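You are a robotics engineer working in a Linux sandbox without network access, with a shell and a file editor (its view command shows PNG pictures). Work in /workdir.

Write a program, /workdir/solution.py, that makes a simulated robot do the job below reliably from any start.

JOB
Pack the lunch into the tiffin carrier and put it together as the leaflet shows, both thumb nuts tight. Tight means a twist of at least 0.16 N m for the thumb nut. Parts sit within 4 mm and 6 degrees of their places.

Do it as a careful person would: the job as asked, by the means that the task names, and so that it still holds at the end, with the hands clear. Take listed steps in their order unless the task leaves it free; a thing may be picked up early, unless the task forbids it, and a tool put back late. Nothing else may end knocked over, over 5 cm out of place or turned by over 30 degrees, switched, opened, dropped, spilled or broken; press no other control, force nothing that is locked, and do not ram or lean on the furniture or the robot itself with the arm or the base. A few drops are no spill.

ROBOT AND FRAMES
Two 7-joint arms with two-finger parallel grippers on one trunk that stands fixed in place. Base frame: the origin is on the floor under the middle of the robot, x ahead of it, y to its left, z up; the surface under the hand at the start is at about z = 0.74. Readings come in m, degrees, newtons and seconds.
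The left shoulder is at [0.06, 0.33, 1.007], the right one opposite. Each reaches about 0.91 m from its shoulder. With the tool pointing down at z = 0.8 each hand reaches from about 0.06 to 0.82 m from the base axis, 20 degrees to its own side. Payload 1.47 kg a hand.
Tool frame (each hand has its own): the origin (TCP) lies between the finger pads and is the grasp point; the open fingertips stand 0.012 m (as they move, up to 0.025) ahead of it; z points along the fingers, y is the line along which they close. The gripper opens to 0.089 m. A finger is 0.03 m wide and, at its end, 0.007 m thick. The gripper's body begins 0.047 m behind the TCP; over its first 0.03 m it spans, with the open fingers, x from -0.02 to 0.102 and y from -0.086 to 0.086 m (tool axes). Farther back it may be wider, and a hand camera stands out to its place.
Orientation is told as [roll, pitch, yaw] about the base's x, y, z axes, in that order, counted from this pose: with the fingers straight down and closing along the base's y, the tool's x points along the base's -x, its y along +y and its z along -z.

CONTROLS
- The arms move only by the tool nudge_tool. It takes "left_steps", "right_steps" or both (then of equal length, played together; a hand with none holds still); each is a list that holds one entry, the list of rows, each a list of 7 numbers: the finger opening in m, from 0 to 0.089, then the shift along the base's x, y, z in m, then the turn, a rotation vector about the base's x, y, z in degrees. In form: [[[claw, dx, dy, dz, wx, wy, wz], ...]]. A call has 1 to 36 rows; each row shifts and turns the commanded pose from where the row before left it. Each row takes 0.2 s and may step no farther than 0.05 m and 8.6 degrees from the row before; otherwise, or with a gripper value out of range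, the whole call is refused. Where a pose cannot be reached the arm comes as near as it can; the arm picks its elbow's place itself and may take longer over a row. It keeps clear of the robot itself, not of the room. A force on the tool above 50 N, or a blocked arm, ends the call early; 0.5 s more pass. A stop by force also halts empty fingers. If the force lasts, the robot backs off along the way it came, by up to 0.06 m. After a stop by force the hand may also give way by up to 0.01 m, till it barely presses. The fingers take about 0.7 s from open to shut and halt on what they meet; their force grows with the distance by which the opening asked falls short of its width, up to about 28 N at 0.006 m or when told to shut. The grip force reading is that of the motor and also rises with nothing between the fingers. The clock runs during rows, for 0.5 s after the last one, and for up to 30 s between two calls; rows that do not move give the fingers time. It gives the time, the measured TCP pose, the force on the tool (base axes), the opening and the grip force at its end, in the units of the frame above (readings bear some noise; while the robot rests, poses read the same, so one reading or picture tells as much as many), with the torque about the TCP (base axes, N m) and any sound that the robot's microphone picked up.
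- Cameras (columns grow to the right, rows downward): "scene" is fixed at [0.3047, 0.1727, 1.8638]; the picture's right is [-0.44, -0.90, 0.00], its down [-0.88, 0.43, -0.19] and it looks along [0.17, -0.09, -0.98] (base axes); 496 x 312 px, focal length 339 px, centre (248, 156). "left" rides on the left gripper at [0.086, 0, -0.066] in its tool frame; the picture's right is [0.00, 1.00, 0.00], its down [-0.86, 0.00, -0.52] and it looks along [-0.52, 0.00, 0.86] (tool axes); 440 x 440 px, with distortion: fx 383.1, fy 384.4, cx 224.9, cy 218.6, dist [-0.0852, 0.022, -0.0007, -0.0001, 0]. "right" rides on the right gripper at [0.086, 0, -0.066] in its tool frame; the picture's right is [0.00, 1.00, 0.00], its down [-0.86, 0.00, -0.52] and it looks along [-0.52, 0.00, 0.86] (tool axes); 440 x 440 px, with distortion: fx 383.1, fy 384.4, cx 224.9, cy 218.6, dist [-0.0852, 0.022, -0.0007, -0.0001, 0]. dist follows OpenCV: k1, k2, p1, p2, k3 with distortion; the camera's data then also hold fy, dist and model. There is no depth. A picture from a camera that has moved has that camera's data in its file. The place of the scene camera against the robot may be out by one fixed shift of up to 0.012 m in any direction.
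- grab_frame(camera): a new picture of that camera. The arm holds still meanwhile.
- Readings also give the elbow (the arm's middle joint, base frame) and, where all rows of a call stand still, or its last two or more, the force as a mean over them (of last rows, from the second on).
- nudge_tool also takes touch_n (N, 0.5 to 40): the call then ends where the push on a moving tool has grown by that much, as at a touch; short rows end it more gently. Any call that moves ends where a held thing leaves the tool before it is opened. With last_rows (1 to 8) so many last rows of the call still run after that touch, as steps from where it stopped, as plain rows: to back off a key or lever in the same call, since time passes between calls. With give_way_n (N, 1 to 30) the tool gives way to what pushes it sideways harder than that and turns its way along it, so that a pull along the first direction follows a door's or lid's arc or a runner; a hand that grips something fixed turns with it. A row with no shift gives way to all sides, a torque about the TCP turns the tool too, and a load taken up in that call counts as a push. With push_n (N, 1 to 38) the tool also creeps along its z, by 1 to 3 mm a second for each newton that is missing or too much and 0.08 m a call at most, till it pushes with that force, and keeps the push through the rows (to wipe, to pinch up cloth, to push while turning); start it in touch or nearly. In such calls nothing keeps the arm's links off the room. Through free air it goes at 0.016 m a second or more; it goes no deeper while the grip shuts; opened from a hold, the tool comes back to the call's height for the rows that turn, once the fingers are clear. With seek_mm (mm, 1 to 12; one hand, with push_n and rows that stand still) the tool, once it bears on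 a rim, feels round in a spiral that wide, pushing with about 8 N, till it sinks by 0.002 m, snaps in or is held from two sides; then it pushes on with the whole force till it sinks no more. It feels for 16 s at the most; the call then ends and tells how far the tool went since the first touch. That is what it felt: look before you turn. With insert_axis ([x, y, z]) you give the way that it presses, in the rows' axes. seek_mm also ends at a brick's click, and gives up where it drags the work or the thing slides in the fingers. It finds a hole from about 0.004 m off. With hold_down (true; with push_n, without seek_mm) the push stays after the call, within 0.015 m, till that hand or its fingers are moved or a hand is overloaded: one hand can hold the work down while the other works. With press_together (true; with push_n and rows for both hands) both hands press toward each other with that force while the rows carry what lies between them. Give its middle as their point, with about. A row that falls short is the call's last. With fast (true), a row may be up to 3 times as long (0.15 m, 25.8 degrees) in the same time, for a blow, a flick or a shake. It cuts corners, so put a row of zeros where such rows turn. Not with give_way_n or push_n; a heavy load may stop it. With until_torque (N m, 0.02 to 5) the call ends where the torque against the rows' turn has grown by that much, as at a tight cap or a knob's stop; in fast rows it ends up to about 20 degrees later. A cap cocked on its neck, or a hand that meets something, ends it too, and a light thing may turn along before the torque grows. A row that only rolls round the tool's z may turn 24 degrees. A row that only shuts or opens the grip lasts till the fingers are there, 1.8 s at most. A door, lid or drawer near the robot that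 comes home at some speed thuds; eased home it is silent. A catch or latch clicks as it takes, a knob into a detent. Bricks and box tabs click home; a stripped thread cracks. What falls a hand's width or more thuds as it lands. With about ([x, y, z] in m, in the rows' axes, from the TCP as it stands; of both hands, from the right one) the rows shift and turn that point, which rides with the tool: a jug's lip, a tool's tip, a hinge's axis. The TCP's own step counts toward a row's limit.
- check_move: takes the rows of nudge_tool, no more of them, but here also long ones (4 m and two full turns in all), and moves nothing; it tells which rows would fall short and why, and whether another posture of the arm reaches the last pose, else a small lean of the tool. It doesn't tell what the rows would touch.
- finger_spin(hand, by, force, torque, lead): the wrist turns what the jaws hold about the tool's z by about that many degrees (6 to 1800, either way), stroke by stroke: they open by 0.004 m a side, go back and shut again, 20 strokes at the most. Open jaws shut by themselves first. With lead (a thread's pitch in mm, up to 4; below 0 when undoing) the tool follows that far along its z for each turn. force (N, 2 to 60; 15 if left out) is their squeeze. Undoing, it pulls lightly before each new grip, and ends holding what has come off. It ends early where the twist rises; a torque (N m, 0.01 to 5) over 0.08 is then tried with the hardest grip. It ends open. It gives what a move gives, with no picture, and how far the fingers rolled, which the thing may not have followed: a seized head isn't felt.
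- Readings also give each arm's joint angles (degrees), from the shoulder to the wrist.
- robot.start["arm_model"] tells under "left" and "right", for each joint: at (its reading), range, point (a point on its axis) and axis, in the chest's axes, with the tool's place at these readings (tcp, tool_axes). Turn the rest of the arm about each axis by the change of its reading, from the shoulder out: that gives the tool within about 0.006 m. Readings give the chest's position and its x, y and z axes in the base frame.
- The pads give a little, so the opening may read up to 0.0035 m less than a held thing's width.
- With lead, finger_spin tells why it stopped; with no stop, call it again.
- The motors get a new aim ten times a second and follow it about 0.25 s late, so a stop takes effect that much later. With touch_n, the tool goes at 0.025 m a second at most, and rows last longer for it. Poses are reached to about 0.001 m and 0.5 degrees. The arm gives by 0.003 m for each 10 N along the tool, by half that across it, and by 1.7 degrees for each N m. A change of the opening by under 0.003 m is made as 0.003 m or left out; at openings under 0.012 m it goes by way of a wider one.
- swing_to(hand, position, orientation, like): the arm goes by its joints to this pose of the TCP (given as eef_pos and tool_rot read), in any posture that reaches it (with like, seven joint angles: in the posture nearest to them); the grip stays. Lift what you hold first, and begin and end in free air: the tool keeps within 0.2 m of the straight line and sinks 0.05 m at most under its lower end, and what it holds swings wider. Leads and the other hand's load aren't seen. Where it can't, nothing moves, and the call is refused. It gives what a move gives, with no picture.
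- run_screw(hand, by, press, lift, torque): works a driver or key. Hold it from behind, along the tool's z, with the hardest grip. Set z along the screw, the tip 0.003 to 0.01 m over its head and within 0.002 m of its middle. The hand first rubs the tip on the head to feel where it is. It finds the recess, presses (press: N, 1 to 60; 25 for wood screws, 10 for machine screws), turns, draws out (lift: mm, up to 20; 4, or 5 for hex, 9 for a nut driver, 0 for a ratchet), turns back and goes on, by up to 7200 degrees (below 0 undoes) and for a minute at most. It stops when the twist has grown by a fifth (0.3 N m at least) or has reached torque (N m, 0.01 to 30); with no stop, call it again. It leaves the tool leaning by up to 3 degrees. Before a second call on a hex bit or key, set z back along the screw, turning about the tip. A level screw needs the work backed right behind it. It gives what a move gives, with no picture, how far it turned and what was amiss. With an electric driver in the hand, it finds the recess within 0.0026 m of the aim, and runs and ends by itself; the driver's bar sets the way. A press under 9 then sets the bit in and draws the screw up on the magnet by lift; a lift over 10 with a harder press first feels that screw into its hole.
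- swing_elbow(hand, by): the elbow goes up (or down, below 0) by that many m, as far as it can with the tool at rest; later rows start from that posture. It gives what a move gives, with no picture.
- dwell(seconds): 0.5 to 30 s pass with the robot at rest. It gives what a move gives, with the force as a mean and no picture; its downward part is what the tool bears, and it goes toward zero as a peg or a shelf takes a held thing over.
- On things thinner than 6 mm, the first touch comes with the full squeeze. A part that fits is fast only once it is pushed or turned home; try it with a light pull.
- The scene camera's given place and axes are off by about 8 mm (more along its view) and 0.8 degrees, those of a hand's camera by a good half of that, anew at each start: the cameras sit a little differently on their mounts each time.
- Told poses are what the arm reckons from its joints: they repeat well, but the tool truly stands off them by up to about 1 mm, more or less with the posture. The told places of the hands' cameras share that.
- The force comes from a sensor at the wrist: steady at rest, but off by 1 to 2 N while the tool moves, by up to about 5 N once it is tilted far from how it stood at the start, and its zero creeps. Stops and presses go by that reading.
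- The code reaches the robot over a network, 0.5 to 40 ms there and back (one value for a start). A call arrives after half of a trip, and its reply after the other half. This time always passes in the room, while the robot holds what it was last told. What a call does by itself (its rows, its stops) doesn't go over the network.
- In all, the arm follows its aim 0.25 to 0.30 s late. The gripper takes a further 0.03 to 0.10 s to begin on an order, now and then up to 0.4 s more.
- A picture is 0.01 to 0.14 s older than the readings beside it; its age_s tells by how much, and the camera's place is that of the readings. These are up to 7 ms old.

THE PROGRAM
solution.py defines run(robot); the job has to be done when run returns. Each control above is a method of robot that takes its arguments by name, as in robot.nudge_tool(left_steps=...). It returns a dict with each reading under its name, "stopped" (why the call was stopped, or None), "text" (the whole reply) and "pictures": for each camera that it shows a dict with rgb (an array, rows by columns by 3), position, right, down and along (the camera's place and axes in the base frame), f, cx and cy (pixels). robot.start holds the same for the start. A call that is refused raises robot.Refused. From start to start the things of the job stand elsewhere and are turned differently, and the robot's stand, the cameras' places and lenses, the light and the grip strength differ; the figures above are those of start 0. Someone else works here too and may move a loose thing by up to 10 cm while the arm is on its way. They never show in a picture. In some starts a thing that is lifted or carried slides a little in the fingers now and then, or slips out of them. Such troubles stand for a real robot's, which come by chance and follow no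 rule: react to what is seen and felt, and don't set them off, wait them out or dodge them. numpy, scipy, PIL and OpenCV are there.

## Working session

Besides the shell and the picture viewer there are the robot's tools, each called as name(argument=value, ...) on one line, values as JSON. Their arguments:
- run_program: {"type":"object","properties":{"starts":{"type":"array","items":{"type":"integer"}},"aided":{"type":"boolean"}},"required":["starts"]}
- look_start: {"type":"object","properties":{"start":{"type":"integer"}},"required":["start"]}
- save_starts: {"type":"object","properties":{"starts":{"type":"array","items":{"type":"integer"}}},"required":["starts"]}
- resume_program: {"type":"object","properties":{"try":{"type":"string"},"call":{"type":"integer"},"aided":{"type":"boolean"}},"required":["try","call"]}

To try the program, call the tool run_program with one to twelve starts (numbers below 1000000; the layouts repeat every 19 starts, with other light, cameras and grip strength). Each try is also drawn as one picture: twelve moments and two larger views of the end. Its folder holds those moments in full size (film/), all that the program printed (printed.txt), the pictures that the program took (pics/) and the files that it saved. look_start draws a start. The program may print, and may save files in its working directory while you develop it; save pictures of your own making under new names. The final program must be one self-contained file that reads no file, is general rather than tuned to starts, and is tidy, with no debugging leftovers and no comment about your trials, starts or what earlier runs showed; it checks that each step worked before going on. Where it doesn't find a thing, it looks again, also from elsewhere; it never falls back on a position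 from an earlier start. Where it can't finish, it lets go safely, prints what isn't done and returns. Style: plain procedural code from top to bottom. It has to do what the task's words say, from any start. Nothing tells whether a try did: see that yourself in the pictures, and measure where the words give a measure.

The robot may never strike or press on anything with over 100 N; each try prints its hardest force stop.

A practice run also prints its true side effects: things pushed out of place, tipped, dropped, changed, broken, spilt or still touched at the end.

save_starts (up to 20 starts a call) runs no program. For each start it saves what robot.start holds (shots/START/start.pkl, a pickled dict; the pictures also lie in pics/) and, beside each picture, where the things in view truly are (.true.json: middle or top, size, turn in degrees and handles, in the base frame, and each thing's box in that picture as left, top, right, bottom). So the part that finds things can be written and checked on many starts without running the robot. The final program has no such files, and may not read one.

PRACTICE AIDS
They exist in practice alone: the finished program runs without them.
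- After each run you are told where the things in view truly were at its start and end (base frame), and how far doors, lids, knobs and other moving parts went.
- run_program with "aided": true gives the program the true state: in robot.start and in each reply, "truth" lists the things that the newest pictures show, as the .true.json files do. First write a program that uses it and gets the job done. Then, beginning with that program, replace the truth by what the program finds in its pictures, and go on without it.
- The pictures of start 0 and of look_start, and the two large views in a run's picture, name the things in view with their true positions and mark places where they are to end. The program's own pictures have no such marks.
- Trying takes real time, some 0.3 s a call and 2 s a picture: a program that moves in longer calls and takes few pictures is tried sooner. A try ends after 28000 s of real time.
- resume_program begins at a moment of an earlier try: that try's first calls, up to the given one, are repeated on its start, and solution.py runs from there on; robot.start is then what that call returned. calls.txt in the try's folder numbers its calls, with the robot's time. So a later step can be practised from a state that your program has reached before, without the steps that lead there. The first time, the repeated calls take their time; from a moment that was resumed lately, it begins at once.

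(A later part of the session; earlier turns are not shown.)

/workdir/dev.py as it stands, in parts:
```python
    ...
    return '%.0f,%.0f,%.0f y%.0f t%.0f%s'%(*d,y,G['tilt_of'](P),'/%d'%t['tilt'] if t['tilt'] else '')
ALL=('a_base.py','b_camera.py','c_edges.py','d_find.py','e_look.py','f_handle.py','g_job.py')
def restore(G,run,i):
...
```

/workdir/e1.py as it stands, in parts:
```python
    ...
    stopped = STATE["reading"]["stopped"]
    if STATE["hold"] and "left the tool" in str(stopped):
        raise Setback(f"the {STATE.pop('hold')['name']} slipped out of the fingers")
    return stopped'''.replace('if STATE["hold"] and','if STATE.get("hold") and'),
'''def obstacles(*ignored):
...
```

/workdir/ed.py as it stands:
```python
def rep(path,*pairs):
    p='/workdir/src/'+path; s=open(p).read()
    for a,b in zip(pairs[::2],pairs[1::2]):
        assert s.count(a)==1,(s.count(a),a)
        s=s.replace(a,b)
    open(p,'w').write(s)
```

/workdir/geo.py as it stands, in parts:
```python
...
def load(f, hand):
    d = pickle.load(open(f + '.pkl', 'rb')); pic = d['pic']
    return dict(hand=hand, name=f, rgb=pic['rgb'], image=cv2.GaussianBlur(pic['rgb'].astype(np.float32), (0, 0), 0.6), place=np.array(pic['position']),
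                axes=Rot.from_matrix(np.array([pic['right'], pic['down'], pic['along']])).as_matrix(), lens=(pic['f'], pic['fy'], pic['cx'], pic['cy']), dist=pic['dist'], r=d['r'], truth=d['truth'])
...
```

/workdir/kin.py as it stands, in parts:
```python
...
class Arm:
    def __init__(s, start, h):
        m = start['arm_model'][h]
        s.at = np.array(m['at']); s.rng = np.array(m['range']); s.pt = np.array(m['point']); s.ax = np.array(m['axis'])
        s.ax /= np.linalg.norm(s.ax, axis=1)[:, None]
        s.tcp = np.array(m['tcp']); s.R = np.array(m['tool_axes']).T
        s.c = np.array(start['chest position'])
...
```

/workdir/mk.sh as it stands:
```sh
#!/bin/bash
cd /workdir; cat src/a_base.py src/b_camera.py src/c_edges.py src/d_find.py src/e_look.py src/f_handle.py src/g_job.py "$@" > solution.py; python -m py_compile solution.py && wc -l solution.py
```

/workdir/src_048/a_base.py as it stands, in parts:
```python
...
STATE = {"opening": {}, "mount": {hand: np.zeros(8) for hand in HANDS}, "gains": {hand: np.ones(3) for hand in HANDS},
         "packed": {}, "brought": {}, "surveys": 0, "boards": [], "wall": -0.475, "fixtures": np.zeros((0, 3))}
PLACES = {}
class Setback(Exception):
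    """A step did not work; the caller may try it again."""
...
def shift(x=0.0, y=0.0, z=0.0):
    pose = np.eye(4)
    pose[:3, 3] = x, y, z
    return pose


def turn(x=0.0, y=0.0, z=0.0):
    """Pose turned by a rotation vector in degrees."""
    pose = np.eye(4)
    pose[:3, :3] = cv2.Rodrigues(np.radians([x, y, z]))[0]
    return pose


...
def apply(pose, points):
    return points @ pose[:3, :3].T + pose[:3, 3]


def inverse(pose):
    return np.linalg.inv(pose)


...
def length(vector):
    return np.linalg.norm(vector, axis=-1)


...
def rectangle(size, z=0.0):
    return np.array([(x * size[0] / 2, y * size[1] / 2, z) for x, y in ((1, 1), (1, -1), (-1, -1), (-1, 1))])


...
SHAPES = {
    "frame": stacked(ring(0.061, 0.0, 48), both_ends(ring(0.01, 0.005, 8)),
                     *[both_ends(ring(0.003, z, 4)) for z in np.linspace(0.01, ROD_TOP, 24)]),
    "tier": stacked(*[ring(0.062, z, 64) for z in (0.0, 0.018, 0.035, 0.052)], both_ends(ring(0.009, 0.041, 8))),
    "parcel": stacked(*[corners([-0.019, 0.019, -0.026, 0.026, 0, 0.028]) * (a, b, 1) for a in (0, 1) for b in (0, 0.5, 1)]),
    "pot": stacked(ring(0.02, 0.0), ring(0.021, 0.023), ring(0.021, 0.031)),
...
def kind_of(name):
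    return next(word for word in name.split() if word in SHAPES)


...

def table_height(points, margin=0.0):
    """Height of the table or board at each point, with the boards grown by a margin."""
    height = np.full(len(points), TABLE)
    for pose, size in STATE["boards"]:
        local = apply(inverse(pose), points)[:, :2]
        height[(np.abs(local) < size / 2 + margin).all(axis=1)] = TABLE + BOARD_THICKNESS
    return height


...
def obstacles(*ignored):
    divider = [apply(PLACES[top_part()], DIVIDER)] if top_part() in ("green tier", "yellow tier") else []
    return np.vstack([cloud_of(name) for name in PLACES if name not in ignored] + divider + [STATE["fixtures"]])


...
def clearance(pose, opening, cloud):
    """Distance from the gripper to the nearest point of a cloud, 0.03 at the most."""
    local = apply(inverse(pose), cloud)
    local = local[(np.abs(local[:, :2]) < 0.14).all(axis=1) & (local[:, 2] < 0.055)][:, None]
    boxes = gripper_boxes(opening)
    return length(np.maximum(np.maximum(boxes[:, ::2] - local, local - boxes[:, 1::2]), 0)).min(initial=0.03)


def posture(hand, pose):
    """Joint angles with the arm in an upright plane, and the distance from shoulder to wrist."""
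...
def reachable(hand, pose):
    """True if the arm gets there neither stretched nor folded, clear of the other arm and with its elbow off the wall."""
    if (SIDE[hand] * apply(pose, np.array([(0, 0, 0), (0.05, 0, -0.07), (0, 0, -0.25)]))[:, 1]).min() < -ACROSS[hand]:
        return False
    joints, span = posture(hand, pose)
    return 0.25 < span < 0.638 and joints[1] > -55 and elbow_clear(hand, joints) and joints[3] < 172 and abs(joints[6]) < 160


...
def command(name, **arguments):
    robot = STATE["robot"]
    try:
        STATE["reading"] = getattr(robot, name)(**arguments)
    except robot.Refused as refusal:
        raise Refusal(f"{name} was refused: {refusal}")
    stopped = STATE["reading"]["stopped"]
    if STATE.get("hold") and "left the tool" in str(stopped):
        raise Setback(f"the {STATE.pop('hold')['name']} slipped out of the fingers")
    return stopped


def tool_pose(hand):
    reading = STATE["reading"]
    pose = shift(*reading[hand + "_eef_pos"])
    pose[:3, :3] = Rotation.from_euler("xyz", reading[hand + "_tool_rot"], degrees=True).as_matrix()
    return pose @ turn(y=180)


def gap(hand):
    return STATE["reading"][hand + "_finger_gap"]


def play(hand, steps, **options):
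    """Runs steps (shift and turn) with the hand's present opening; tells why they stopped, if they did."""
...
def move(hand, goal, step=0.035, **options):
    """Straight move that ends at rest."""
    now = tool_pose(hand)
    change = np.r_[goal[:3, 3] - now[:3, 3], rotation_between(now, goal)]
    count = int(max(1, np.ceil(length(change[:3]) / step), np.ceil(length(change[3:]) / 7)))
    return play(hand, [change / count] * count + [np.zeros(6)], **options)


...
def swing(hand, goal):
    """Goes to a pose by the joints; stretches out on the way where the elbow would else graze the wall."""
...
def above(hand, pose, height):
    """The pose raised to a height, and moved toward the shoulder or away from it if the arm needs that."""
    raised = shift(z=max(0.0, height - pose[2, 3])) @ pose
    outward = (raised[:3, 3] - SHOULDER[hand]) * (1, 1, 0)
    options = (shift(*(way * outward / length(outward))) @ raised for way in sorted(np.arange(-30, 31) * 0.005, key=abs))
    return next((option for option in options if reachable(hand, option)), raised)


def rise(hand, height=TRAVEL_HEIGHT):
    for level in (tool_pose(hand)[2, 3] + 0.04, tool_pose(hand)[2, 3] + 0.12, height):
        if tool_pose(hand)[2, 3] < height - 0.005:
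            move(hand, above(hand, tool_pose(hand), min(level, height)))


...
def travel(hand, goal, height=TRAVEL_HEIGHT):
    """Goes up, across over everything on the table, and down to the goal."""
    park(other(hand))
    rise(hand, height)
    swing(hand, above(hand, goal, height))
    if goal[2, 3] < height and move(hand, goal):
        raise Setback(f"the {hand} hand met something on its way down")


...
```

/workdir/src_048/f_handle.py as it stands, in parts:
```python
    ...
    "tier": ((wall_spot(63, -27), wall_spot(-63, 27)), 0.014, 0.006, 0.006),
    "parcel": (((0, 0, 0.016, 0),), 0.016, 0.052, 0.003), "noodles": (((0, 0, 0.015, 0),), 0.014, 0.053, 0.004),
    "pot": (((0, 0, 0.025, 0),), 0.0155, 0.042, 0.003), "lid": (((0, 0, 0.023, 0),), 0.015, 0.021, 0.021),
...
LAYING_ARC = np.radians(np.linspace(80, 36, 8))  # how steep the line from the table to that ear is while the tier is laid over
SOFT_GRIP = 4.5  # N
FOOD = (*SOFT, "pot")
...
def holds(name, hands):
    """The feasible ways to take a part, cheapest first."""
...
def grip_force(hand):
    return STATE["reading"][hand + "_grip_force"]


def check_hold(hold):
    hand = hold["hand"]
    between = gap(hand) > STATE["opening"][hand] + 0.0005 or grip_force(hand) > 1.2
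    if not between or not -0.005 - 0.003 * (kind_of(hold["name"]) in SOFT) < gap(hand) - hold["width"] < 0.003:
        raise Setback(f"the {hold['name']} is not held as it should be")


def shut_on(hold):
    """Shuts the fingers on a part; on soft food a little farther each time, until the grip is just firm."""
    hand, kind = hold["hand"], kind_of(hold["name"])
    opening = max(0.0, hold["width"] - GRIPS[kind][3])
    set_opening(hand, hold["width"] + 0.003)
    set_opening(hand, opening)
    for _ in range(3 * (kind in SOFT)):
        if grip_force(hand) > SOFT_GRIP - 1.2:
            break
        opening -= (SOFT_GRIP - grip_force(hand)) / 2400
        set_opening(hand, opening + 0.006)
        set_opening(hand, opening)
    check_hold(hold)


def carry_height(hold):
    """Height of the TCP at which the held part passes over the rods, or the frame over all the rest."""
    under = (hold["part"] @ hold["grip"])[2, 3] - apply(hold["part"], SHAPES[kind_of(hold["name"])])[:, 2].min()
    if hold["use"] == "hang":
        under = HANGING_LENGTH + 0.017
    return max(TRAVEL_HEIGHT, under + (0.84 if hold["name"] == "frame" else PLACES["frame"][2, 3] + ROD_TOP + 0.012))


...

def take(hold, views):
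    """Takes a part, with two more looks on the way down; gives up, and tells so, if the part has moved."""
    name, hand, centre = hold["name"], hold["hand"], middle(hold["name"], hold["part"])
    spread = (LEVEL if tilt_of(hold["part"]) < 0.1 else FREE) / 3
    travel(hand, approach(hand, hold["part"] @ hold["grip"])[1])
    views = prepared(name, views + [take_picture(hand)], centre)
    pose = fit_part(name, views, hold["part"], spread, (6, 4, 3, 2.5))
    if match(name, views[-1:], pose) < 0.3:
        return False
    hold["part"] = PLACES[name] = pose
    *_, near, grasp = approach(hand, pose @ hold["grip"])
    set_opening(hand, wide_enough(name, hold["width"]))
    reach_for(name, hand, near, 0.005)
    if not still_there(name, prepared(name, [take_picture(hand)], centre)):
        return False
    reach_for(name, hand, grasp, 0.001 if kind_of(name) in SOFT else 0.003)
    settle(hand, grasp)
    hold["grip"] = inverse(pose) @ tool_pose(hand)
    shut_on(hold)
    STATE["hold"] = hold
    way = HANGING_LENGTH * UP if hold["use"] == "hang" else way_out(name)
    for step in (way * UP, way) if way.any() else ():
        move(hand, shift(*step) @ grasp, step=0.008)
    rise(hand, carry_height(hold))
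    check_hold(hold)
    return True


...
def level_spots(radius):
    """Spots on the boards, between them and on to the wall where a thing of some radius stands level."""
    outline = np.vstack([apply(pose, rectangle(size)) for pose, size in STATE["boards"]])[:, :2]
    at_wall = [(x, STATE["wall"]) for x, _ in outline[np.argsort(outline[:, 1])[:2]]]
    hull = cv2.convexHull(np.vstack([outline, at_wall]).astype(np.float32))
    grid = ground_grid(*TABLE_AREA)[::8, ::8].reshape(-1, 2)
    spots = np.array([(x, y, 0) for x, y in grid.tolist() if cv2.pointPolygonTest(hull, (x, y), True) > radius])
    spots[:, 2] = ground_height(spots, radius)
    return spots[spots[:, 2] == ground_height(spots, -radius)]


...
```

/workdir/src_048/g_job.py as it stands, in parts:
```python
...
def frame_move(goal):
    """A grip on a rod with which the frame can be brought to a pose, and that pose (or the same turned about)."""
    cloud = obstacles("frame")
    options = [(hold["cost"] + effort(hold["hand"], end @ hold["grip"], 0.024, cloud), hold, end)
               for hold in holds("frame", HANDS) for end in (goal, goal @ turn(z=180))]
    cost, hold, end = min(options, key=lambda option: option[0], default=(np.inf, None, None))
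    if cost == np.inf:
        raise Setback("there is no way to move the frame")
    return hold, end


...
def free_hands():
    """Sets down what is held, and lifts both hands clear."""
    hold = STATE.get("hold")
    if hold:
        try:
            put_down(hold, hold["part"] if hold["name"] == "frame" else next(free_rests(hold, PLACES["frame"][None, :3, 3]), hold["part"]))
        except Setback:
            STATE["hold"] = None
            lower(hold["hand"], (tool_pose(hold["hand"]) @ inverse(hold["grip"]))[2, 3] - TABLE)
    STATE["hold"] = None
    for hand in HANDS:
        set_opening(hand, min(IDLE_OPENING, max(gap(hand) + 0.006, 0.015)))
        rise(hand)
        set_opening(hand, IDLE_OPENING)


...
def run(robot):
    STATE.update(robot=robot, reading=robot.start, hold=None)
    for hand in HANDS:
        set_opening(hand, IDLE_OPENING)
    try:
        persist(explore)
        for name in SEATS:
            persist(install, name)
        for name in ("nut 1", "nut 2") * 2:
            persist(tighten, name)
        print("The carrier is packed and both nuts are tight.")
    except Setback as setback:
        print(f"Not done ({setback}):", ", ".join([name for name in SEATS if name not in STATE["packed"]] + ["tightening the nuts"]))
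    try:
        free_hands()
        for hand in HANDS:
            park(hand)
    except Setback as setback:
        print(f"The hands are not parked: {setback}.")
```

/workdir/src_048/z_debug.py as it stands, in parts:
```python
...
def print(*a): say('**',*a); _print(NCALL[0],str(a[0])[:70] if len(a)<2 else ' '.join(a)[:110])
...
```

```bash
cd /workdir && python - <<'EOF'
import pickle,glob
s=pickle.load(open(sorted(glob.glob('shots/*/start.pkl'))[0],'rb')); m=s['arm_model']['right']
print([j['range'] for j in (m['joints'] if 'joints' in m else m.values()) if isinstance(j,dict)])
from ed import rep
rep('a_base.py','''    swing(hand, above(hand, goal, height))
    if goal[2, 3] < height''','''    if STATE["hold"] and STATE["hold"]["name"] == "frame":  # held by one rod, it would roll between the fingers in a quick swing
        move(hand, above(hand, goal, height), step=0.005)
    else:
        swing(hand, above(hand, goal, height))
    if goal[2, 3] < height''',
'''         "packed": {}, "brought": {}''','''         "hold": None, "packed": {}, "brought": {}''',
'''    if STATE.get("hold") and "left the tool" in str(stopped):
        raise Setback(f"the {STATE.pop('hold')['name']} slipped out of the fingers")''','''    if STATE["hold"] and "left the tool" in str(stopped):
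        lost, STATE["hold"] = STATE["hold"]["name"], None
        raise Setback(f"the {lost} slipped out of the fingers")''')
rep('g_job.py','hold = STATE.get("hold")','hold = STATE["hold"]','reading=robot.start, hold=None)','reading=robot.start)')
rep('f_handle.py','''0.014, 0.053, 0.004),''','''0.014, 0.053, 0.001),''',
'''SOFT_GRIP = 4.5  # N''','''SOFT_GRIP = 1.5  # N''',
'''    return STATE["reading"][hand + "_grip_force"]
''','''    """The grip force; a light one as the mean of several readings."""
    forces = [STATE["reading"][hand + "_grip_force"]]
    for _ in range(3 * (forces[0] < 2.5)):
        play(hand, [np.zeros(6)])
        forces.append(STATE["reading"][hand + "_grip_force"])
    return np.mean(forces[-3:])
''',
'''    between = gap(hand) > STATE["opening"][hand] + 0.0005 or grip_force(hand) > 1.2
    if not between or not''','''    if grip_force(hand) < 0.5 or not''',
'''    for _ in range(3 * (kind in SOFT)):
        if grip_force(hand) > SOFT_GRIP - 1.2:
            break
        opening -= (SOFT_GRIP - grip_force(hand)) / 2400
''','''    for _ in range(4 * (kind in SOFT)):
        if grip_force(hand) > SOFT_GRIP:
            break
        opening -= 0.001
''',
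'''def take(hold, views):''','''def lift(hold):
    """Lifts a part; from near the table's front edge aslant, so that it would not drop to the floor."""
    hand, shape, cloud = hold["hand"], SHAPES[kind_of(hold["name"])], obstacles(hold["name"])
    start = shift(z=0.035) @ tool_pose(hand)
    for inward in np.arange(board_corners()[:, 0].min() + 0.11 - start[0, 3], 0.02, -0.02) if kind_of(hold["name"]) in SMALL else ():
        way = np.linspace(start, shift(inward, 0, carry_height(hold) - start[2, 3]) @ start, 16)
        room = min(min(clearance(pose, gap(hand), cloud), length(apply(pose @ inverse(hold["grip"]), shape)[:, None] - cloud).min()) for pose in way[1:])
        if room > 0.015 and reachable(hand, way[0]) and reachable(hand, way[-1]):
            move(hand, way[0])
            move(hand, way[-1])
            break
    rise(hand, carry_height(hold))


def take(hold, views):''',
'''    rise(hand, carry_height(hold))
    check_hold(hold)
    return True''','''    lift(hold)
    check_hold(hold)
    return True''',
'''    outline = np.vstack([apply(pose, rectangle(size)) for pose, size in STATE["boards"]])[:, :2]
''','''    outline = board_corners()
''')
rep('a_base.py','''def table_height(points''','''def board_corners():
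    return np.vstack([apply(pose, rectangle(size)) for pose, size in STATE["boards"]])[:, :2]


def table_height(points''')
EOF
cat src/z_drops.py; grep -n "hold" src/z_debug.py | grep -n "STATE" | cut -c1-100
```

```text
[]

# ======== practice: drop some parts on purpose
_bring=bring_over; DROPS={}
def bring_over(hold,goal):
    if not DROPS:
        rng=np.random.default_rng(int(STATE['robot'].start['left_eef_pos'][0]*1e4)+int(STATE['robot'].start['pictures']['scene']['rgb'].sum()))
        for n in [rng.choice(['green tier','yellow tier','pink tier']),rng.choice(['parcel 1','parcel 2','red pot','blue pot','noodles']),rng.choice(['lid','handle','nut 1','nut 2'])]:
            DROPS[str(n)]=float(rng.choice([0,0,.4,.7,1]))
    n,h=hold['name'],hold['hand']; f=DROPS.get(n)
    if f is not None:
        DROPS[n]=None; a=tool_pose(h); b=goal@hold['grip']; b=shift(z=max(0,carry_height(hold)-b[2,3]))@b
        if f:
            b=shift(*((a-b)[:3,3]*(1-f)))@b; travel(h,b,carry_height(hold))
        set_opening(h,min(.089,gap(h)+.008)); play(h,[np.zeros(6)]*3); say('DROP',n,f); STATE['hold']=None; raise Setback('dropped '+n)
    return _bring(hold,goal)
1:59:wrap('take',lambda r,hold,v:say('take',hold['hand'],hold['name'],hold['use'],r,'c%.2f'%hold['co
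9:70:    except Setback: say('  gap',gap(hold['hand']),STATE['reading'][hold['hand']+'_grip_force'],
11:100:        if PRELUDE: STATE.update(robot=robot,reading=robot.start,hold=None); STATE['opening']
```

```bash
cd /workdir && python - <<'EOF'
from ed import rep
rep('f_handle.py','reachable(hand, way[0]) and reachable(hand, way[-1]):\n            move','all(reachable(hand, pose) for pose in way):\n            move')
rep('g_job.py','''               for hold in holds("frame", HANDS) for end in (goal, goal @ turn(z=180))]''','''               for hold in holds("frame", HANDS) for end in (goal, goal @ turn(z=180))
               if np.ptp([posture(hold["hand"], pose @ hold["grip"])[0][6] for pose in (hold["part"], end)]) < 150]''')
EOF
cd runs; echo seen; grep -h " seen " 049_*/dbg.txt | awk '{print $NF}' | sort -n | head -5 | tr '\n' ' '; echo; echo confirm; grep -h confirm 049_*/dbg.txt | sed 's/.*confirm //' | awk '{for(i=1;i<=NF;i++) if($i ~ /^m[0-9]/) print $i,$0}' | sort | head -6 | cut -c1-120; echo strokes;  for r in 049_*; do grep -h " stroke " $r/dbg.txt | awk '{printf "%s ",$5}'; echo -n "| "; done; echo; echo hops; for r in 049_*; do grep -c "lower 10.5" $r/dbg.txt | tr '\n' ' '; done; echo; grep -h " stop " 049_*/dbg.txt | cut -c12-100 | sed 's/[0-9]//g' | sort | uniq -c; grep -h "False" 049_*/dbg.txt | grep take | cut -c1-130
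```

```text
seen
0.65 0.67 0.69 0.70 0.70 
confirm
m0.53 handle m0.53 fit [ 0.1  0.3 -0.6] -0 t1 seat  [-1.  0.  0.] y-0.4 t0/0
m0.56 handle m0.56 fit [ 0.  -0.2 -0.8] 0 t0 seat  [-0.1 -1.   0. ] y-0.2 t0/0
m0.56 parcel 2 m0.56 fit [-0.4 -0.1  0. ] -0 t0 seat  [ 0.1 -0.1  0. ] y0.7 t0/0
m0.58 handle m0.58 fit [ 0.2  0.9 -0.2] 0 t0 seat  [0.8 0.4 0. ] y-0.5 t0/0
m0.59 handle m0.59 fit [ 0.1  0.1 -0.3] 0 t0 seat  [ 0.3 -0.2  0. ] y-0.4 t0/0
m0.62 handle m0.62 fit [ 0.7 -0.1  0.7] 0 t0 seat  [-0.4 -0.9  0. ] y-0.9 t0/0
strokes
0.18 0.24 0.25 0.27 | | 0.06 0.20 0.27 0.24 0.23 | 0.14 0.23 0.28 0.23 0.27 | 0.10 0.27 0.26 0.24 0.28 | 0.11 0.24 0.23 0.26 0.30 | 0.14 0.29 0.24 0.25 0.23 | 0.06 0.17 0.22 0.23 0.24 0.25 | 0.04 0.25 0.27 0.26 0.24 | 0.06 0.25 0.22 0.22 0.21 | 0.12 0.24 0.23 0.25 0.26 | | 
hops
6 5 6 6 6 6 6 6 6 6 6 0 
     22   stop finger_spin the twist at the wrist rose to the torque asked for
      3   stop nudge_tool stopped in row  (right hand): the held thing left the tool; the comman
1517 1978s take left nut 2 turn False c1.88 at [0.728 0.654 0.76 ] err [ 211.4  731.1 -169.6] y0.0 t96/0 gap 0.0885 0.0
1069 1450s take right nut 2 fit False c0.01 at [ 0.585 -0.137  0.757] err [ 0.6 -0.2  0. ] y0.0 t0/0 gap 0.0364 0.1
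 467  597s take right blue pot move False c0.80 at [ 0.292 -0.344  0.756] err [-0.8 -0.1  0.5] y0.0 t0/0 gap 0.0887 0.2
 515  664s take right blue pot fit False c0.00 at [ 0.461 -0.41   0.756] err [-0.2  0.2  0.5] y0.0 t0/0 gap 0.0596 0.1
```

```bash
cd /workdir; ./mk.sh src/z_debug.py
```

```text
2149 solution.py
```

run_program(starts=[73,78,83,84,85,86,87,88,89,90,91,94], aided=true)

```text
start 73: the program ran to its end; ended at 2219 s after 1591 calls; force stops 0; side effects: none; picture: runs/056_start73/film.png
truly, at the start (base frame, m): tiffin frame middle [0.618, 0.042, 0.838], turned -94.0 degrees; green tier middle [0.518, 0.406, 0.776], turned 178.0 degrees; yellow tier middle [0.539, 0.265, 0.776], turned 177.0 degrees; pink tier middle [0.767, 0.376, 0.776], turned 35.0 degrees; sticky rice parcel middle [0.424, -0.365, 0.759], turned -166.0 degrees; dressing pot middle [0.433, -0.287, 0.761], turned 7.0 degrees; sticky rice parcel middle [0.49, 0.092, 0.754], turned -47.0 degrees; peanut pot middle [0.424, -0.118, 0.755], turned -114.0 degrees; noodle salad helping middle [0.58, -0.163, 0.765], turned 89.0 degrees; tiffin lid middle [0.618, -0.328, 0.764], turned 89.0 degrees; carrying handle middle [0.724, -0.23, 0.788], turned 89.0 degrees; thumb nut middle [0.421, -0.22, 0.747], turned 24.0 degrees; thumb nut middle [0.668, -0.141, 0.757], turned 68.0 degrees; lunch board middle [0.599, -0.258, 0.745], turned -91.0 degrees; tier board middle [0.623, 0.337, 0.745], turned -93.0 degrees
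truly, at the end (base frame, m): tiffin frame middle [0.529, 0.001, 0.838], turned -90.0 degrees; green tier middle [0.53, 0.0, 0.771], turned 90.0 degrees; yellow tier middle [0.53, 0.0, 0.819], turned 90.0 degrees; pink tier middle [0.53, 0.001, 0.867], turned 90.0 degrees; tiffin lid middle [0.53, 0.002, 0.901], turned 119.0 degrees; carrying handle middle [0.53, 0.001, 0.921], turned 90.0 degrees; thumb nut middle [0.529, 0.078, 0.93], turned 66.0 degrees
243 Setback: the green tier slipped out of the fingers.
680 Setback: the red pot does not sit at its place.
1586 The carrier is packed and both nuts are tight.

start 78: the program ran to its end; ended at 1832 s after 1279 calls; force stops 0; side effects: none; picture: runs/056_start78/film.png
truly, at the start (base frame, m): tiffin frame middle [0.525, 0.02, 0.838], turned -90.0 degrees; green tier middle [0.407, 0.385, 0.776], turned 177.0 degrees; yellow tier middle [0.402, 0.211, 0.776], turned -12.0 degrees; pink tier middle [0.582, 0.298, 0.776], turned 87.0 degrees; sticky rice parcel middle [0.348, 0.024, 0.754], turned 145.0 degrees; dressing pot middle [0.423, -0.057, 0.755], turned -12.0 degrees; sticky rice parcel middle [0.321, -0.078, 0.754], turned -155.0 degrees; peanut pot middle [0.377, -0.425, 0.761], turned -178.0 degrees; noodle salad helping middle [0.47, -0.165, 0.765], turned 90.0 degrees; tiffin lid middle [0.51, -0.33, 0.764], turned 90.0 degrees; carrying handle middle [0.615, -0.23, 0.788], turned 90.0 degrees; thumb nut middle [0.55, -0.095, 0.747], turned 106.0 degrees; thumb nut middle [0.467, -0.43, 0.747], turned -23.0 degrees; tier board middle [0.483, 0.303, 0.745], turned -93.0 degrees; lunch board middle [0.49, -0.26, 0.745], turned -90.0 degrees; tiffin leaflet middle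 [0.787, -0.016, 0.873], turned -92.0 degrees
truly, at the end (base frame, m): tiffin frame middle [0.51, 0.05, 0.838], turned -72.0 degrees; green tier middle [0.51, 0.05, 0.771], turned 107.0 degrees; yellow tier middle [0.511, 0.05, 0.819], turned -72.0 degrees; pink tier middle [0.51, 0.05, 0.867], turned 108.0 degrees; tiffin lid middle [0.51, 0.051, 0.901], turned 137.0 degrees; carrying handle middle [0.51, 0.05, 0.921], turned 108.0 degrees; thumb nut middle [0.487, 0.124, 0.93], turned 128.0 degrees; thumb nut middle [0.533, -0.023, 0.93], turned 88.0 degrees; tier board middle [0.483, 0.303, 0.745], turned -93.0 degrees; lunch board middle [0.49, -0.26, 0.745], turned -90.0 degrees
1274 The carrier is packed and both nuts are tight.

start 83: the program ran to its end; ended at 1850 s after 1313 calls; force stops 0; side effects: none; picture: runs/056_start83/film.png
truly, at the start (base frame, m): tiffin frame middle [0.504, 0.11, 0.838], turned -88.0 degrees; green tier middle [0.351, 0.474, 0.776], turned 180.0 degrees; yellow tier middle [0.355, 0.298, 0.776], turned 166.0 degrees; pink tier middle [0.531, 0.395, 0.776], turned 90.0 degrees; sticky rice parcel middle [0.391, 0.026, 0.754], turned 115.0 degrees; dressing pot middle [0.497, -0.037, 0.765], turned 149.0 degrees; sticky rice parcel middle [0.617, -0.087, 0.754], turned 176.0 degrees; peanut pot middle [0.618, -0.217, 0.755], turned -71.0 degrees; noodle salad helping middle [0.42, -0.065, 0.765], turned 90.0 degrees; tiffin lid middle [0.46, -0.23, 0.764], turned 90.0 degrees; carrying handle middle [0.565, -0.13, 0.788], turned 90.0 degrees; thumb nut middle [0.634, 0.225, 0.747], turned 141.0 degrees; thumb nut middle [0.324, -0.336, 0.747], turned 106.0 degrees; lunch board middle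 [0.44, -0.16, 0.745], turned -90.0 degrees; tier board middle [0.431, 0.396, 0.745], turned -90.0 degrees; tiffin leaflet middle [0.792, 0.117, 0.873], turned -82.0 degrees
truly, at the end (base frame, m): tiffin frame middle [0.333, 0.154, 0.838], turned -59.0 degrees; green tier middle [0.333, 0.153, 0.771], turned 121.0 degrees; yellow tier middle [0.334, 0.155, 0.819], turned 121.0 degrees; pink tier middle [0.334, 0.155, 0.867], turned -59.0 degrees; tiffin lid middle [0.335, 0.154, 0.901], turned 136.0 degrees; carrying handle middle [0.334, 0.154, 0.921], turned 121.0 degrees; thumb nut middle [0.294, 0.22, 0.93], turned 140.0 degrees; thumb nut middle [0.373, 0.088, 0.93], turned -99.0 degrees; tier board middle [0.431, 0.396, 0.745], turned -90.0 degrees
1308 The carrier is packed and both nuts are tight.

start 84: the program ran to its end; ended at 2385 s after 1719 calls; force stops 0; side effects: none; picture: runs/056_start84/film.png
truly, at the start (base frame, m): tiffin frame middle [0.545, 0.155, 0.838], turned 16.0 degrees; green tier middle [0.422, 0.503, 0.776], turned -171.0 degrees; yellow tier middle [0.49, 0.331, 0.776], turned 10.0 degrees; pink tier middle [0.615, 0.533, 0.776], turned -168.0 degrees; sticky rice parcel middle [0.313, 0.129, 0.754], turned 21.0 degrees; dressing pot middle [0.404, -0.048, 0.765], turned -19.0 degrees; sticky rice parcel middle [0.322, -0.182, 0.759], turned 5.0 degrees; peanut pot middle [0.313, -0.032, 0.755], turned -179.0 degrees; noodle salad helping middle [0.501, 0.005, 0.765], turned 175.0 degrees; tiffin lid middle [0.51, -0.18, 0.764], turned 90.0 degrees; carrying handle middle [0.615, -0.08, 0.788], turned 90.0 degrees; thumb nut middle [0.349, 0.197, 0.747], turned -176.0 degrees; thumb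 nut middle [0.357, -0.286, 0.747], turned 29.0 degrees; lunch board middle [0.49, -0.11, 0.745], turned -90.0 degrees; tier board middle [0.513, 0.439, 0.745], turned -81.0 degrees
truly, at the end (base frame, m): tiffin frame middle [0.462, 0.145, 0.838], turned 122.0 degrees; green tier middle [0.461, 0.144, 0.771], turned 122.0 degrees; yellow tier middle [0.461, 0.145, 0.819], turned -57.0 degrees; pink tier middle [0.462, 0.145, 0.867], turned 122.0 degrees; tiffin lid middle [0.463, 0.145, 0.901], turned 136.0 degrees; carrying handle middle [0.462, 0.145, 0.921], turned 122.0 degrees; thumb nut middle [0.421, 0.21, 0.93], turned 81.0 degrees; thumb nut middle [0.503, 0.08, 0.93], turned -20.0 degrees; tier board middle [0.513, 0.439, 0.745], turned -81.0 degrees
646 Setback: the pink tier slipped out of the fingers.
729 Setback: the pink tier slipped out of the fingers.
896 Setback: the noodles is not held as it should be.
1714 The carrier is packed and both nuts are tight.

start 85: the program ran to its end; ended at 1861 s after 1290 calls; force stops 0; side effects: none; picture: runs/056_start85/film.png
truly, at the start (base frame, m): tiffin frame middle [0.647, 0.009, 0.838], turned 156.0 degrees; green tier middle [0.508, 0.359, 0.776], turned -167.0 degrees; yellow tier middle [0.544, 0.209, 0.776], turned -167.0 degrees; pink tier middle [0.735, 0.397, 0.776], turned -64.0 degrees; sticky rice parcel middle [0.443, -0.172, 0.764], turned -135.0 degrees; dressing pot middle [0.429, -0.305, 0.762], turned -118.0 degrees; sticky rice parcel middle [0.457, -0.398, 0.764], turned 94.0 degrees; peanut pot middle [0.44, -0.084, 0.755], turned -108.0 degrees; noodle salad helping middle [0.57, -0.185, 0.765], turned -61.0 degrees; tiffin lid middle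 [0.61, -0.33, 0.764], turned 90.0 degrees; carrying handle middle [0.715, -0.23, 0.788], turned 90.0 degrees; thumb nut middle [0.502, -0.257, 0.757], turned 180.0 degrees; thumb nut middle [0.464, -0.456, 0.747], turned 37.0 degrees; lunch board middle [0.59, -0.26, 0.745], turned -90.0 degrees; tier board middle [0.604, 0.303, 0.745], turned -77.0 degrees
truly, at the end (base frame, m): tiffin frame middle [0.527, 0.018, 0.838], turned 96.0 degrees; green tier middle [0.526, 0.017, 0.771], turned 96.0 degrees; yellow tier middle [0.528, 0.018, 0.819], turned 96.0 degrees; pink tier middle [0.527, 0.017, 0.867], turned -84.0 degrees; tiffin lid middle [0.528, 0.018, 0.901], turned 126.0 degrees; carrying handle middle [0.527, 0.017, 0.921], turned 96.0 degrees; thumb nut middle [0.519, 0.094, 0.93], turned -178.0 degrees; thumb nut middle [0.535, -0.059, 0.93], turned 62.0 degrees
1285 The carrier is packed and both nuts are tight.

start 86: the program ran to its end; ended at 2127 s after 1489 calls; force stops 0; side effects: none; picture: runs/056_start86/film.png
truly, at the start (base frame, m): tiffin frame middle [0.546, 0.118, 0.838], turned -79.0 degrees; green tier middle [0.467, 0.492, 0.776], turned 178.0 degrees; yellow tier middle [0.461, 0.338, 0.776], turned 178.0 degrees; pink tier middle [0.666, 0.463, 0.776], turned -121.0 degrees; sticky rice parcel middle [0.699, 0.056, 0.754], turned -20.0 degrees; dressing pot middle [0.373, -0.278, 0.761], turned 165.0 degrees; sticky rice parcel middle [0.421, 0.122, 0.754], turned -39.0 degrees; peanut pot middle [0.454, -0.062, 0.765], turned 73.0 degrees; noodle salad helping middle [0.522, -0.084, 0.765], turned 90.0 degrees; tiffin lid middle [0.56, -0.23, 0.764], turned 90.0 degrees; carrying handle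 middle [0.665, -0.13, 0.788], turned 90.0 degrees; thumb nut middle [0.371, -0.012, 0.747], turned -179.0 degrees; thumb nut middle [0.439, 0.044, 0.747], turned 165.0 degrees; lunch board middle [0.54, -0.16, 0.745], turned -90.0 degrees; tier board middle [0.544, 0.411, 0.745], turned -92.0 degrees
truly, at the end (base frame, m): tiffin frame middle [0.563, 0.083, 0.838], turned -63.0 degrees; green tier middle [0.563, 0.084, 0.771], turned 116.0 degrees; yellow tier middle [0.563, 0.082, 0.819], turned 117.0 degrees; pink tier middle [0.563, 0.084, 0.867], turned 117.0 degrees; tiffin lid middle [0.562, 0.083, 0.901], turned 102.0 degrees; carrying handle middle [0.563, 0.084, 0.921], turned 117.0 degrees; thumb nut middle [0.597, 0.014, 0.93], turned 137.0 degrees; thumb nut middle [0.528, 0.152, 0.93], turned -81.0 degrees; tier board middle [0.544, 0.411, 0.745], turned -92.0 degrees
743 Setback: the noodles is not held as it should be.
844 Setback: the noodles is not held as it should be.
1484 The carrier is packed and both nuts are tight.

start 87: the program ran to its end; ended at 1896 s after 1310 calls; force stops 0; side effects: none; picture: runs/056_start87/film.png
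truly, at the start (base frame, m): tiffin frame middle [0.662, 0.07, 0.838], turned 7.0 degrees; green tier middle [0.491, 0.379, 0.776], turned 78.0 degrees; yellow tier middle [0.448, 0.122, 0.771], turned -95.0 degrees; pink tier middle [0.753, 0.38, 0.776], turned 64.0 degrees; sticky rice parcel middle [0.426, -0.067, 0.754], turned -126.0 degrees; dressing pot middle [0.496, -0.122, 0.765], turned 166.0 degrees; sticky rice parcel middle [0.464, -0.401, 0.764], turned 94.0 degrees; peanut pot middle [0.423, -0.308, 0.76], turned -177.0 degrees; noodle salad helping middle [0.601, -0.204, 0.765], turned -25.0 degrees; tiffin lid middle [0.6, -0.339, 0.764], turned 178.0 degrees; carrying handle middle [0.715, -0.23, 0.788], turned 90.0 degrees; thumb nut middle [0.793, -0.192, 0.747], turned -6.0 degrees; thumb nut middle [0.416, -0.216, 0.747], turned 147.0 degrees; lunch board middle [0.59, -0.26, 0.745], turned -90.0 degrees; tier board middle [0.596, 0.327, 0.745], turned -89.0 degrees
truly, at the end (base frame, m): tiffin frame middle [0.561, 0.001, 0.838], turned 86.0 degrees; green tier middle [0.56, 0.001, 0.771], turned 85.0 degrees; yellow tier middle [0.561, 0.002, 0.819], turned -94.0 degrees; pink tier middle [0.561, 0.002, 0.867], turned -94.0 degrees; tiffin lid middle [0.562, 0.001, 0.901], turned -156.0 degrees; carrying handle middle [0.561, 0.001, 0.921], turned 85.0 degrees; thumb nut middle [0.555, -0.075, 0.93], turned -10.0 degrees; thumb nut middle [0.567, 0.078, 0.93], turned 138.0 degrees; tier board middle [0.596, 0.327, 0.745], turned -89.0 degrees
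1305 The carrier is packed and both nuts are tight.

start 88: the program ran to its end; ended at 1942 s after 1369 calls; force stops 0; side effects: none; picture: runs/056_start88/film.png
truly, at the start (base frame, m): tiffin frame middle [0.625, 0.17, 0.838], turned -90.0 degrees; green tier middle [0.504, 0.527, 0.776], turned 179.0 degrees; yellow tier middle [0.448, 0.25, 0.771], turned -91.0 degrees; pink tier middle [0.682, 0.446, 0.776], turned 89.0 degrees; sticky rice parcel middle [0.42, -0.143, 0.76], turned 94.0 degrees; dressing pot middle [0.485, -0.052, 0.765], turned 104.0 degrees; sticky rice parcel middle [0.519, 0.096, 0.754], turned -81.0 degrees; peanut pot middle [0.407, -0.235, 0.755], turned -101.0 degrees; noodle salad helping middle [0.57, -0.015, 0.765], turned 90.0 degrees; tiffin lid middle [0.593, -0.2, 0.764], turned 73.0 degrees; carrying handle middle [0.715, -0.08, 0.788], turned 90.0 degrees; thumb nut middle [0.728, 0.235, 0.747], turned 124.0 degrees; thumb nut middle [0.727, 0.076, 0.747], turned -152.0 degrees; lunch board middle [0.59, -0.11, 0.745], turned -90.0 degrees; tier board middle [0.582, 0.448, 0.745], turned -91.0 degrees
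truly, at the end (base frame, m): tiffin frame middle [0.528, -0.044, 0.848], turned -109.0 degrees; green tier middle [0.528, -0.043, 0.781], turned 71.0 degrees; yellow tier middle [0.529, -0.043, 0.829], turned -109.0 degrees; pink tier middle [0.528, -0.044, 0.877], turned 72.0 degrees; tiffin lid middle [0.528, -0.043, 0.911], turned 97.0 degrees; carrying handle middle [0.528, -0.044, 0.931], turned 71.0 degrees; thumb nut middle [0.553, 0.029, 0.94], turned 149.0 degrees; tier board middle [0.582, 0.448, 0.745], turned -91.0 degrees
1364 The carrier is packed and both nuts are tight.

start 89: the program ran to its end; ended at 2068 s after 1606 calls; force stops 0; side effects: pressed on wallx- with the arm or base; picture: runs/056_start89/film.png
truly, at the start (base frame, m): tiffin frame middle [0.639, 0.05, 0.838], turned -176.0 degrees; green tier middle [0.541, 0.409, 0.776], turned 4.0 degrees; yellow tier middle [0.567, 0.231, 0.776], turned -180.0 degrees; pink tier middle [0.761, 0.254, 0.776], turned 72.0 degrees; sticky rice parcel middle [0.466, -0.137, 0.76], turned -57.0 degrees; dressing pot middle [0.665, -0.071, 0.755], turned 48.0 degrees; sticky rice parcel middle [0.703, -0.174, 0.764], turned -70.0 degrees; peanut pot middle [0.524, -0.397, 0.765], turned 0.0 degrees; noodle salad helping middle [0.62, -0.165, 0.765], turned 90.0 degrees; tiffin lid middle [0.66, -0.33, 0.764], turned 90.0 degrees; carrying handle middle [0.765, -0.23, 0.788], turned 90.0 degrees; thumb nut middle [0.603, -0.442, 0.747], turned 121.0 degrees; thumb nut middle [0.759, 0.12, 0.747], turned -180.0 degrees; lunch board middle [0.64, -0.26, 0.745], turned -90.0 degrees; tier board middle [0.647, 0.308, 0.745], turned -90.0 degrees
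truly, at the end (base frame, m): 
532 Setback: the blue pot slipped out of the fingers.
625 Setback: the blue pot slipped out of the fingers.
1103 Setback: the nut 1 slipped out of the fingers.
1172 Setback: the fingers met something at the nut 1.
1241 Setback: the fingers met something at the nut 1.
1310 Setback: the fingers met something at the nut 1.
1382 Setback: the fingers met something at the nut 1.
1454 Setback: the fingers met something at the nut 1.
1526 Setback: the fingers met something at the nut 1.
1598 Setback: the fingers met something at the nut 1.
1598 Not done (gave up after 8 attempts): nut 1, nut 2, tightening the nuts

start 90: the program ran to its end; ended at 1620 s after 1230 calls; force stops 0; side effects: none; picture: runs/056_start90/film.png
truly, at the start (base frame, m): tiffin frame middle [0.563, 0.007, 0.838], turned -91.0 degrees; green tier middle [0.467, 0.409, 0.776], turned -80.0 degrees; yellow tier middle [0.489, 0.206, 0.776], turned -88.0 degrees; pink tier middle [0.688, 0.375, 0.776], turned 147.0 degrees; sticky rice parcel middle [0.697, -0.097, 0.754], turned -107.0 degrees; dressing pot middle [0.378, -0.274, 0.765], turned 178.0 degrees; sticky rice parcel middle [0.422, -0.211, 0.764], turned 91.0 degrees; peanut pot middle [0.403, -0.389, 0.765], turned -151.0 degrees; noodle salad helping middle [0.529, -0.156, 0.765], turned -107.0 degrees; tiffin lid middle [0.542, -0.294, 0.764], turned -91.0 degrees; carrying handle middle [0.652, -0.236, 0.788], turned 87.0 degrees; thumb nut middle [0.717, -0.185, 0.747], turned -43.0 degrees; thumb nut middle [0.434, -0.049, 0.747], turned 110.0 degrees; tier board middle [0.55, 0.3, 0.745], turned -90.0 degrees; lunch board middle [0.525, -0.261, 0.745], turned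 -93.0 degrees
truly, at the end (base frame, m): tiffin frame middle [0.563, 0.007, 0.838], turned -91.0 degrees; green tier middle [0.563, 0.006, 0.771], turned -91.0 degrees; yellow tier middle [0.562, 0.007, 0.819], turned -91.0 degrees; pink tier middle [0.688, 0.375, 0.776], turned 147.0 degrees; dressing pot middle [0.563, 0.035, 0.815], turned -101.0 degrees; peanut pot middle [0.41, -0.619, 0.76], turned 110.0 degrees; noodle salad helping middle [0.529, -0.156, 0.765], turned -107.0 degrees; tiffin lid middle [0.542, -0.294, 0.764], turned -91.0 degrees; carrying handle middle [0.652, -0.236, 0.788], turned 87.0 degrees; thumb nut middle [0.717, -0.185, 0.747], turned -43.0 degrees; thumb nut middle [0.434, -0.049, 0.747], turned 110.0 degrees; tier board middle [0.55, 0.3, 0.745], turned -90.0 degrees
575 Setback: the blue pot slipped out of the fingers.
663 Setback: the left camera cannot be brought to see [ 0.41 -0.62  0.76].
770 Setback: the left camera cannot be brought to see [ 0.41 -0.62  0.76].
877 Setback: the left camera cannot be brought to see [ 0.41 -0.62  0.76].
964 Setback: the left camera cannot be brought to see [ 0.41 -0.62  0.76].
1051 Setback: the left camera cannot be brought to see [ 0.41 -0.62  0.76].
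1138 Setback: the left camera cannot be brought to see [ 0.41 -0.62  0.76].
1225 Setback: the left camera cannot be brought to see [ 0.41 -0.62  0.76].
1225 Not done (gave up after 8 attempts): blue pot, pink tier, noodles, lid, handle, nut 1, nut 2, tightening the n

start 91: the program ran to its end; ended at 2232 s after 1596 calls; force stops 0; side effects: none; picture: runs/056_start91/film.png
truly, at the start (base frame, m): tiffin frame middle [0.502, 0.142, 0.838], turned 86.0 degrees; green tier middle [0.32, 0.508, 0.776], turned -157.0 degrees; yellow tier middle [0.308, 0.134, 0.766], turned 91.0 degrees; pink tier middle [0.638, 0.45, 0.774], turned 48.0 degrees; sticky rice parcel middle [0.339, -0.288, 0.764], turned 107.0 degrees; dressing pot middle [0.258, -0.023, 0.755], turned 9.0 degrees; sticky rice parcel middle [0.62, -0.094, 0.754], turned 175.0 degrees; peanut pot middle [0.262, -0.237, 0.755], turned -93.0 degrees; noodle salad helping middle [0.416, -0.109, 0.765], turned -89.0 degrees; tiffin lid middle [0.46, -0.23, 0.764], turned 90.0 degrees; carrying handle middle [0.565, -0.13, 0.788], turned 90.0 degrees; thumb nut middle [0.544, 0.272, 0.757], turned -55.0 degrees; thumb nut middle [0.441, 0.014, 0.747], turned 36.0 degrees; lunch board middle [0.44, -0.16, 0.745], turned -90.0 degrees; tier board middle [0.45, 0.4, 0.745], turned -90.0 degrees; tiffin leaflet middle [0.782, 0.081, 0.873], turned -93.0 degrees
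truly, at the end (base frame, m): tiffin frame middle [0.482, 0.13, 0.838], turned 120.0 degrees; green tier middle [0.481, 0.129, 0.771], turned 120.0 degrees; yellow tier middle [0.482, 0.131, 0.819], turned 120.0 degrees; pink tier middle [0.482, 0.13, 0.867], turned -60.0 degrees; tiffin lid middle [0.482, 0.132, 0.901], turned 105.0 degrees; carrying handle middle [0.482, 0.131, 0.921], turned 120.0 degrees; thumb nut middle [0.443, 0.197, 0.93], turned -134.0 degrees; tier board middle [0.45, 0.4, 0.745], turned -90.0 degrees
711 Setback: the pink tier slipped out of the fingers.
1132 Setback: the nut 2 slipped out of the fingers.
1591 The carrier is packed and both nuts are tight.

start 94: the program ran to its end; ended at 2734 s after 1863 calls; force stops 0; side effects: none; picture: runs/056_start94/film.png
truly, at the start (base frame, m): tiffin frame middle [0.633, 0.171, 0.838], turned -72.0 degrees; green tier middle [0.504, 0.537, 0.776], turned -177.0 degrees; yellow tier middle [0.512, 0.383, 0.776], turned -177.0 degrees; pink tier middle [0.726, 0.543, 0.776], turned 173.0 degrees; sticky rice parcel middle [0.471, 0.192, 0.754], turned -77.0 degrees; dressing pot middle [0.48, 0.077, 0.755], turned -139.0 degrees; sticky rice parcel middle [0.453, -0.171, 0.764], turned -93.0 degrees; peanut pot middle [0.416, -0.084, 0.755], turned 91.0 degrees; noodle salad helping middle [0.57, -0.015, 0.765], turned 90.0 degrees; tiffin lid middle [0.623, -0.181, 0.764], turned 96.0 degrees; carrying handle middle [0.715, -0.08, 0.788], turned 90.0 degrees; thumb nut middle [0.418, -0.019, 0.747], turned -82.0 degrees; thumb nut middle [0.793, 0.25, 0.747], turned -135.0 degrees; lunch board middle [0.59, -0.11, 0.745], turned -90.0 degrees
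truly, at the end (base frame, m): tiffin frame middle [0.546, -0.045, 0.848], turned -107.0 degrees; green tier middle [0.546, -0.045, 0.781], turned -108.0 degrees; yellow tier middle [0.546, -0.045, 0.829], turned 73.0 degrees; pink tier middle [0.545, -0.045, 0.877], turned 73.0 degrees; tiffin lid middle [0.544, -0.046, 0.911], turned 125.0 degrees; carrying handle middle [0.546, -0.045, 0.931], turned 73.0 degrees; thumb nut middle [0.523, -0.118, 0.94], turned 32.0 degrees; thumb nut middle [0.569, 0.029, 0.94], turned -179.0 degrees; tier board middle [0.588, 0.464, 0.745], turned -87.0 degrees
147 Setback: the noodles slipped out of the fingers.
232 Setback: the noodles is not held as it should be.
317 Setback: the noodles slipped out of the fingers.
396 Setback: the noodles slipped out of the fingers.
481 Setback: the noodles is not held as it should be.
1148 Setback: the noodles is not held as it should be.
1858 The carrier is packed and both nuts are tight.
```

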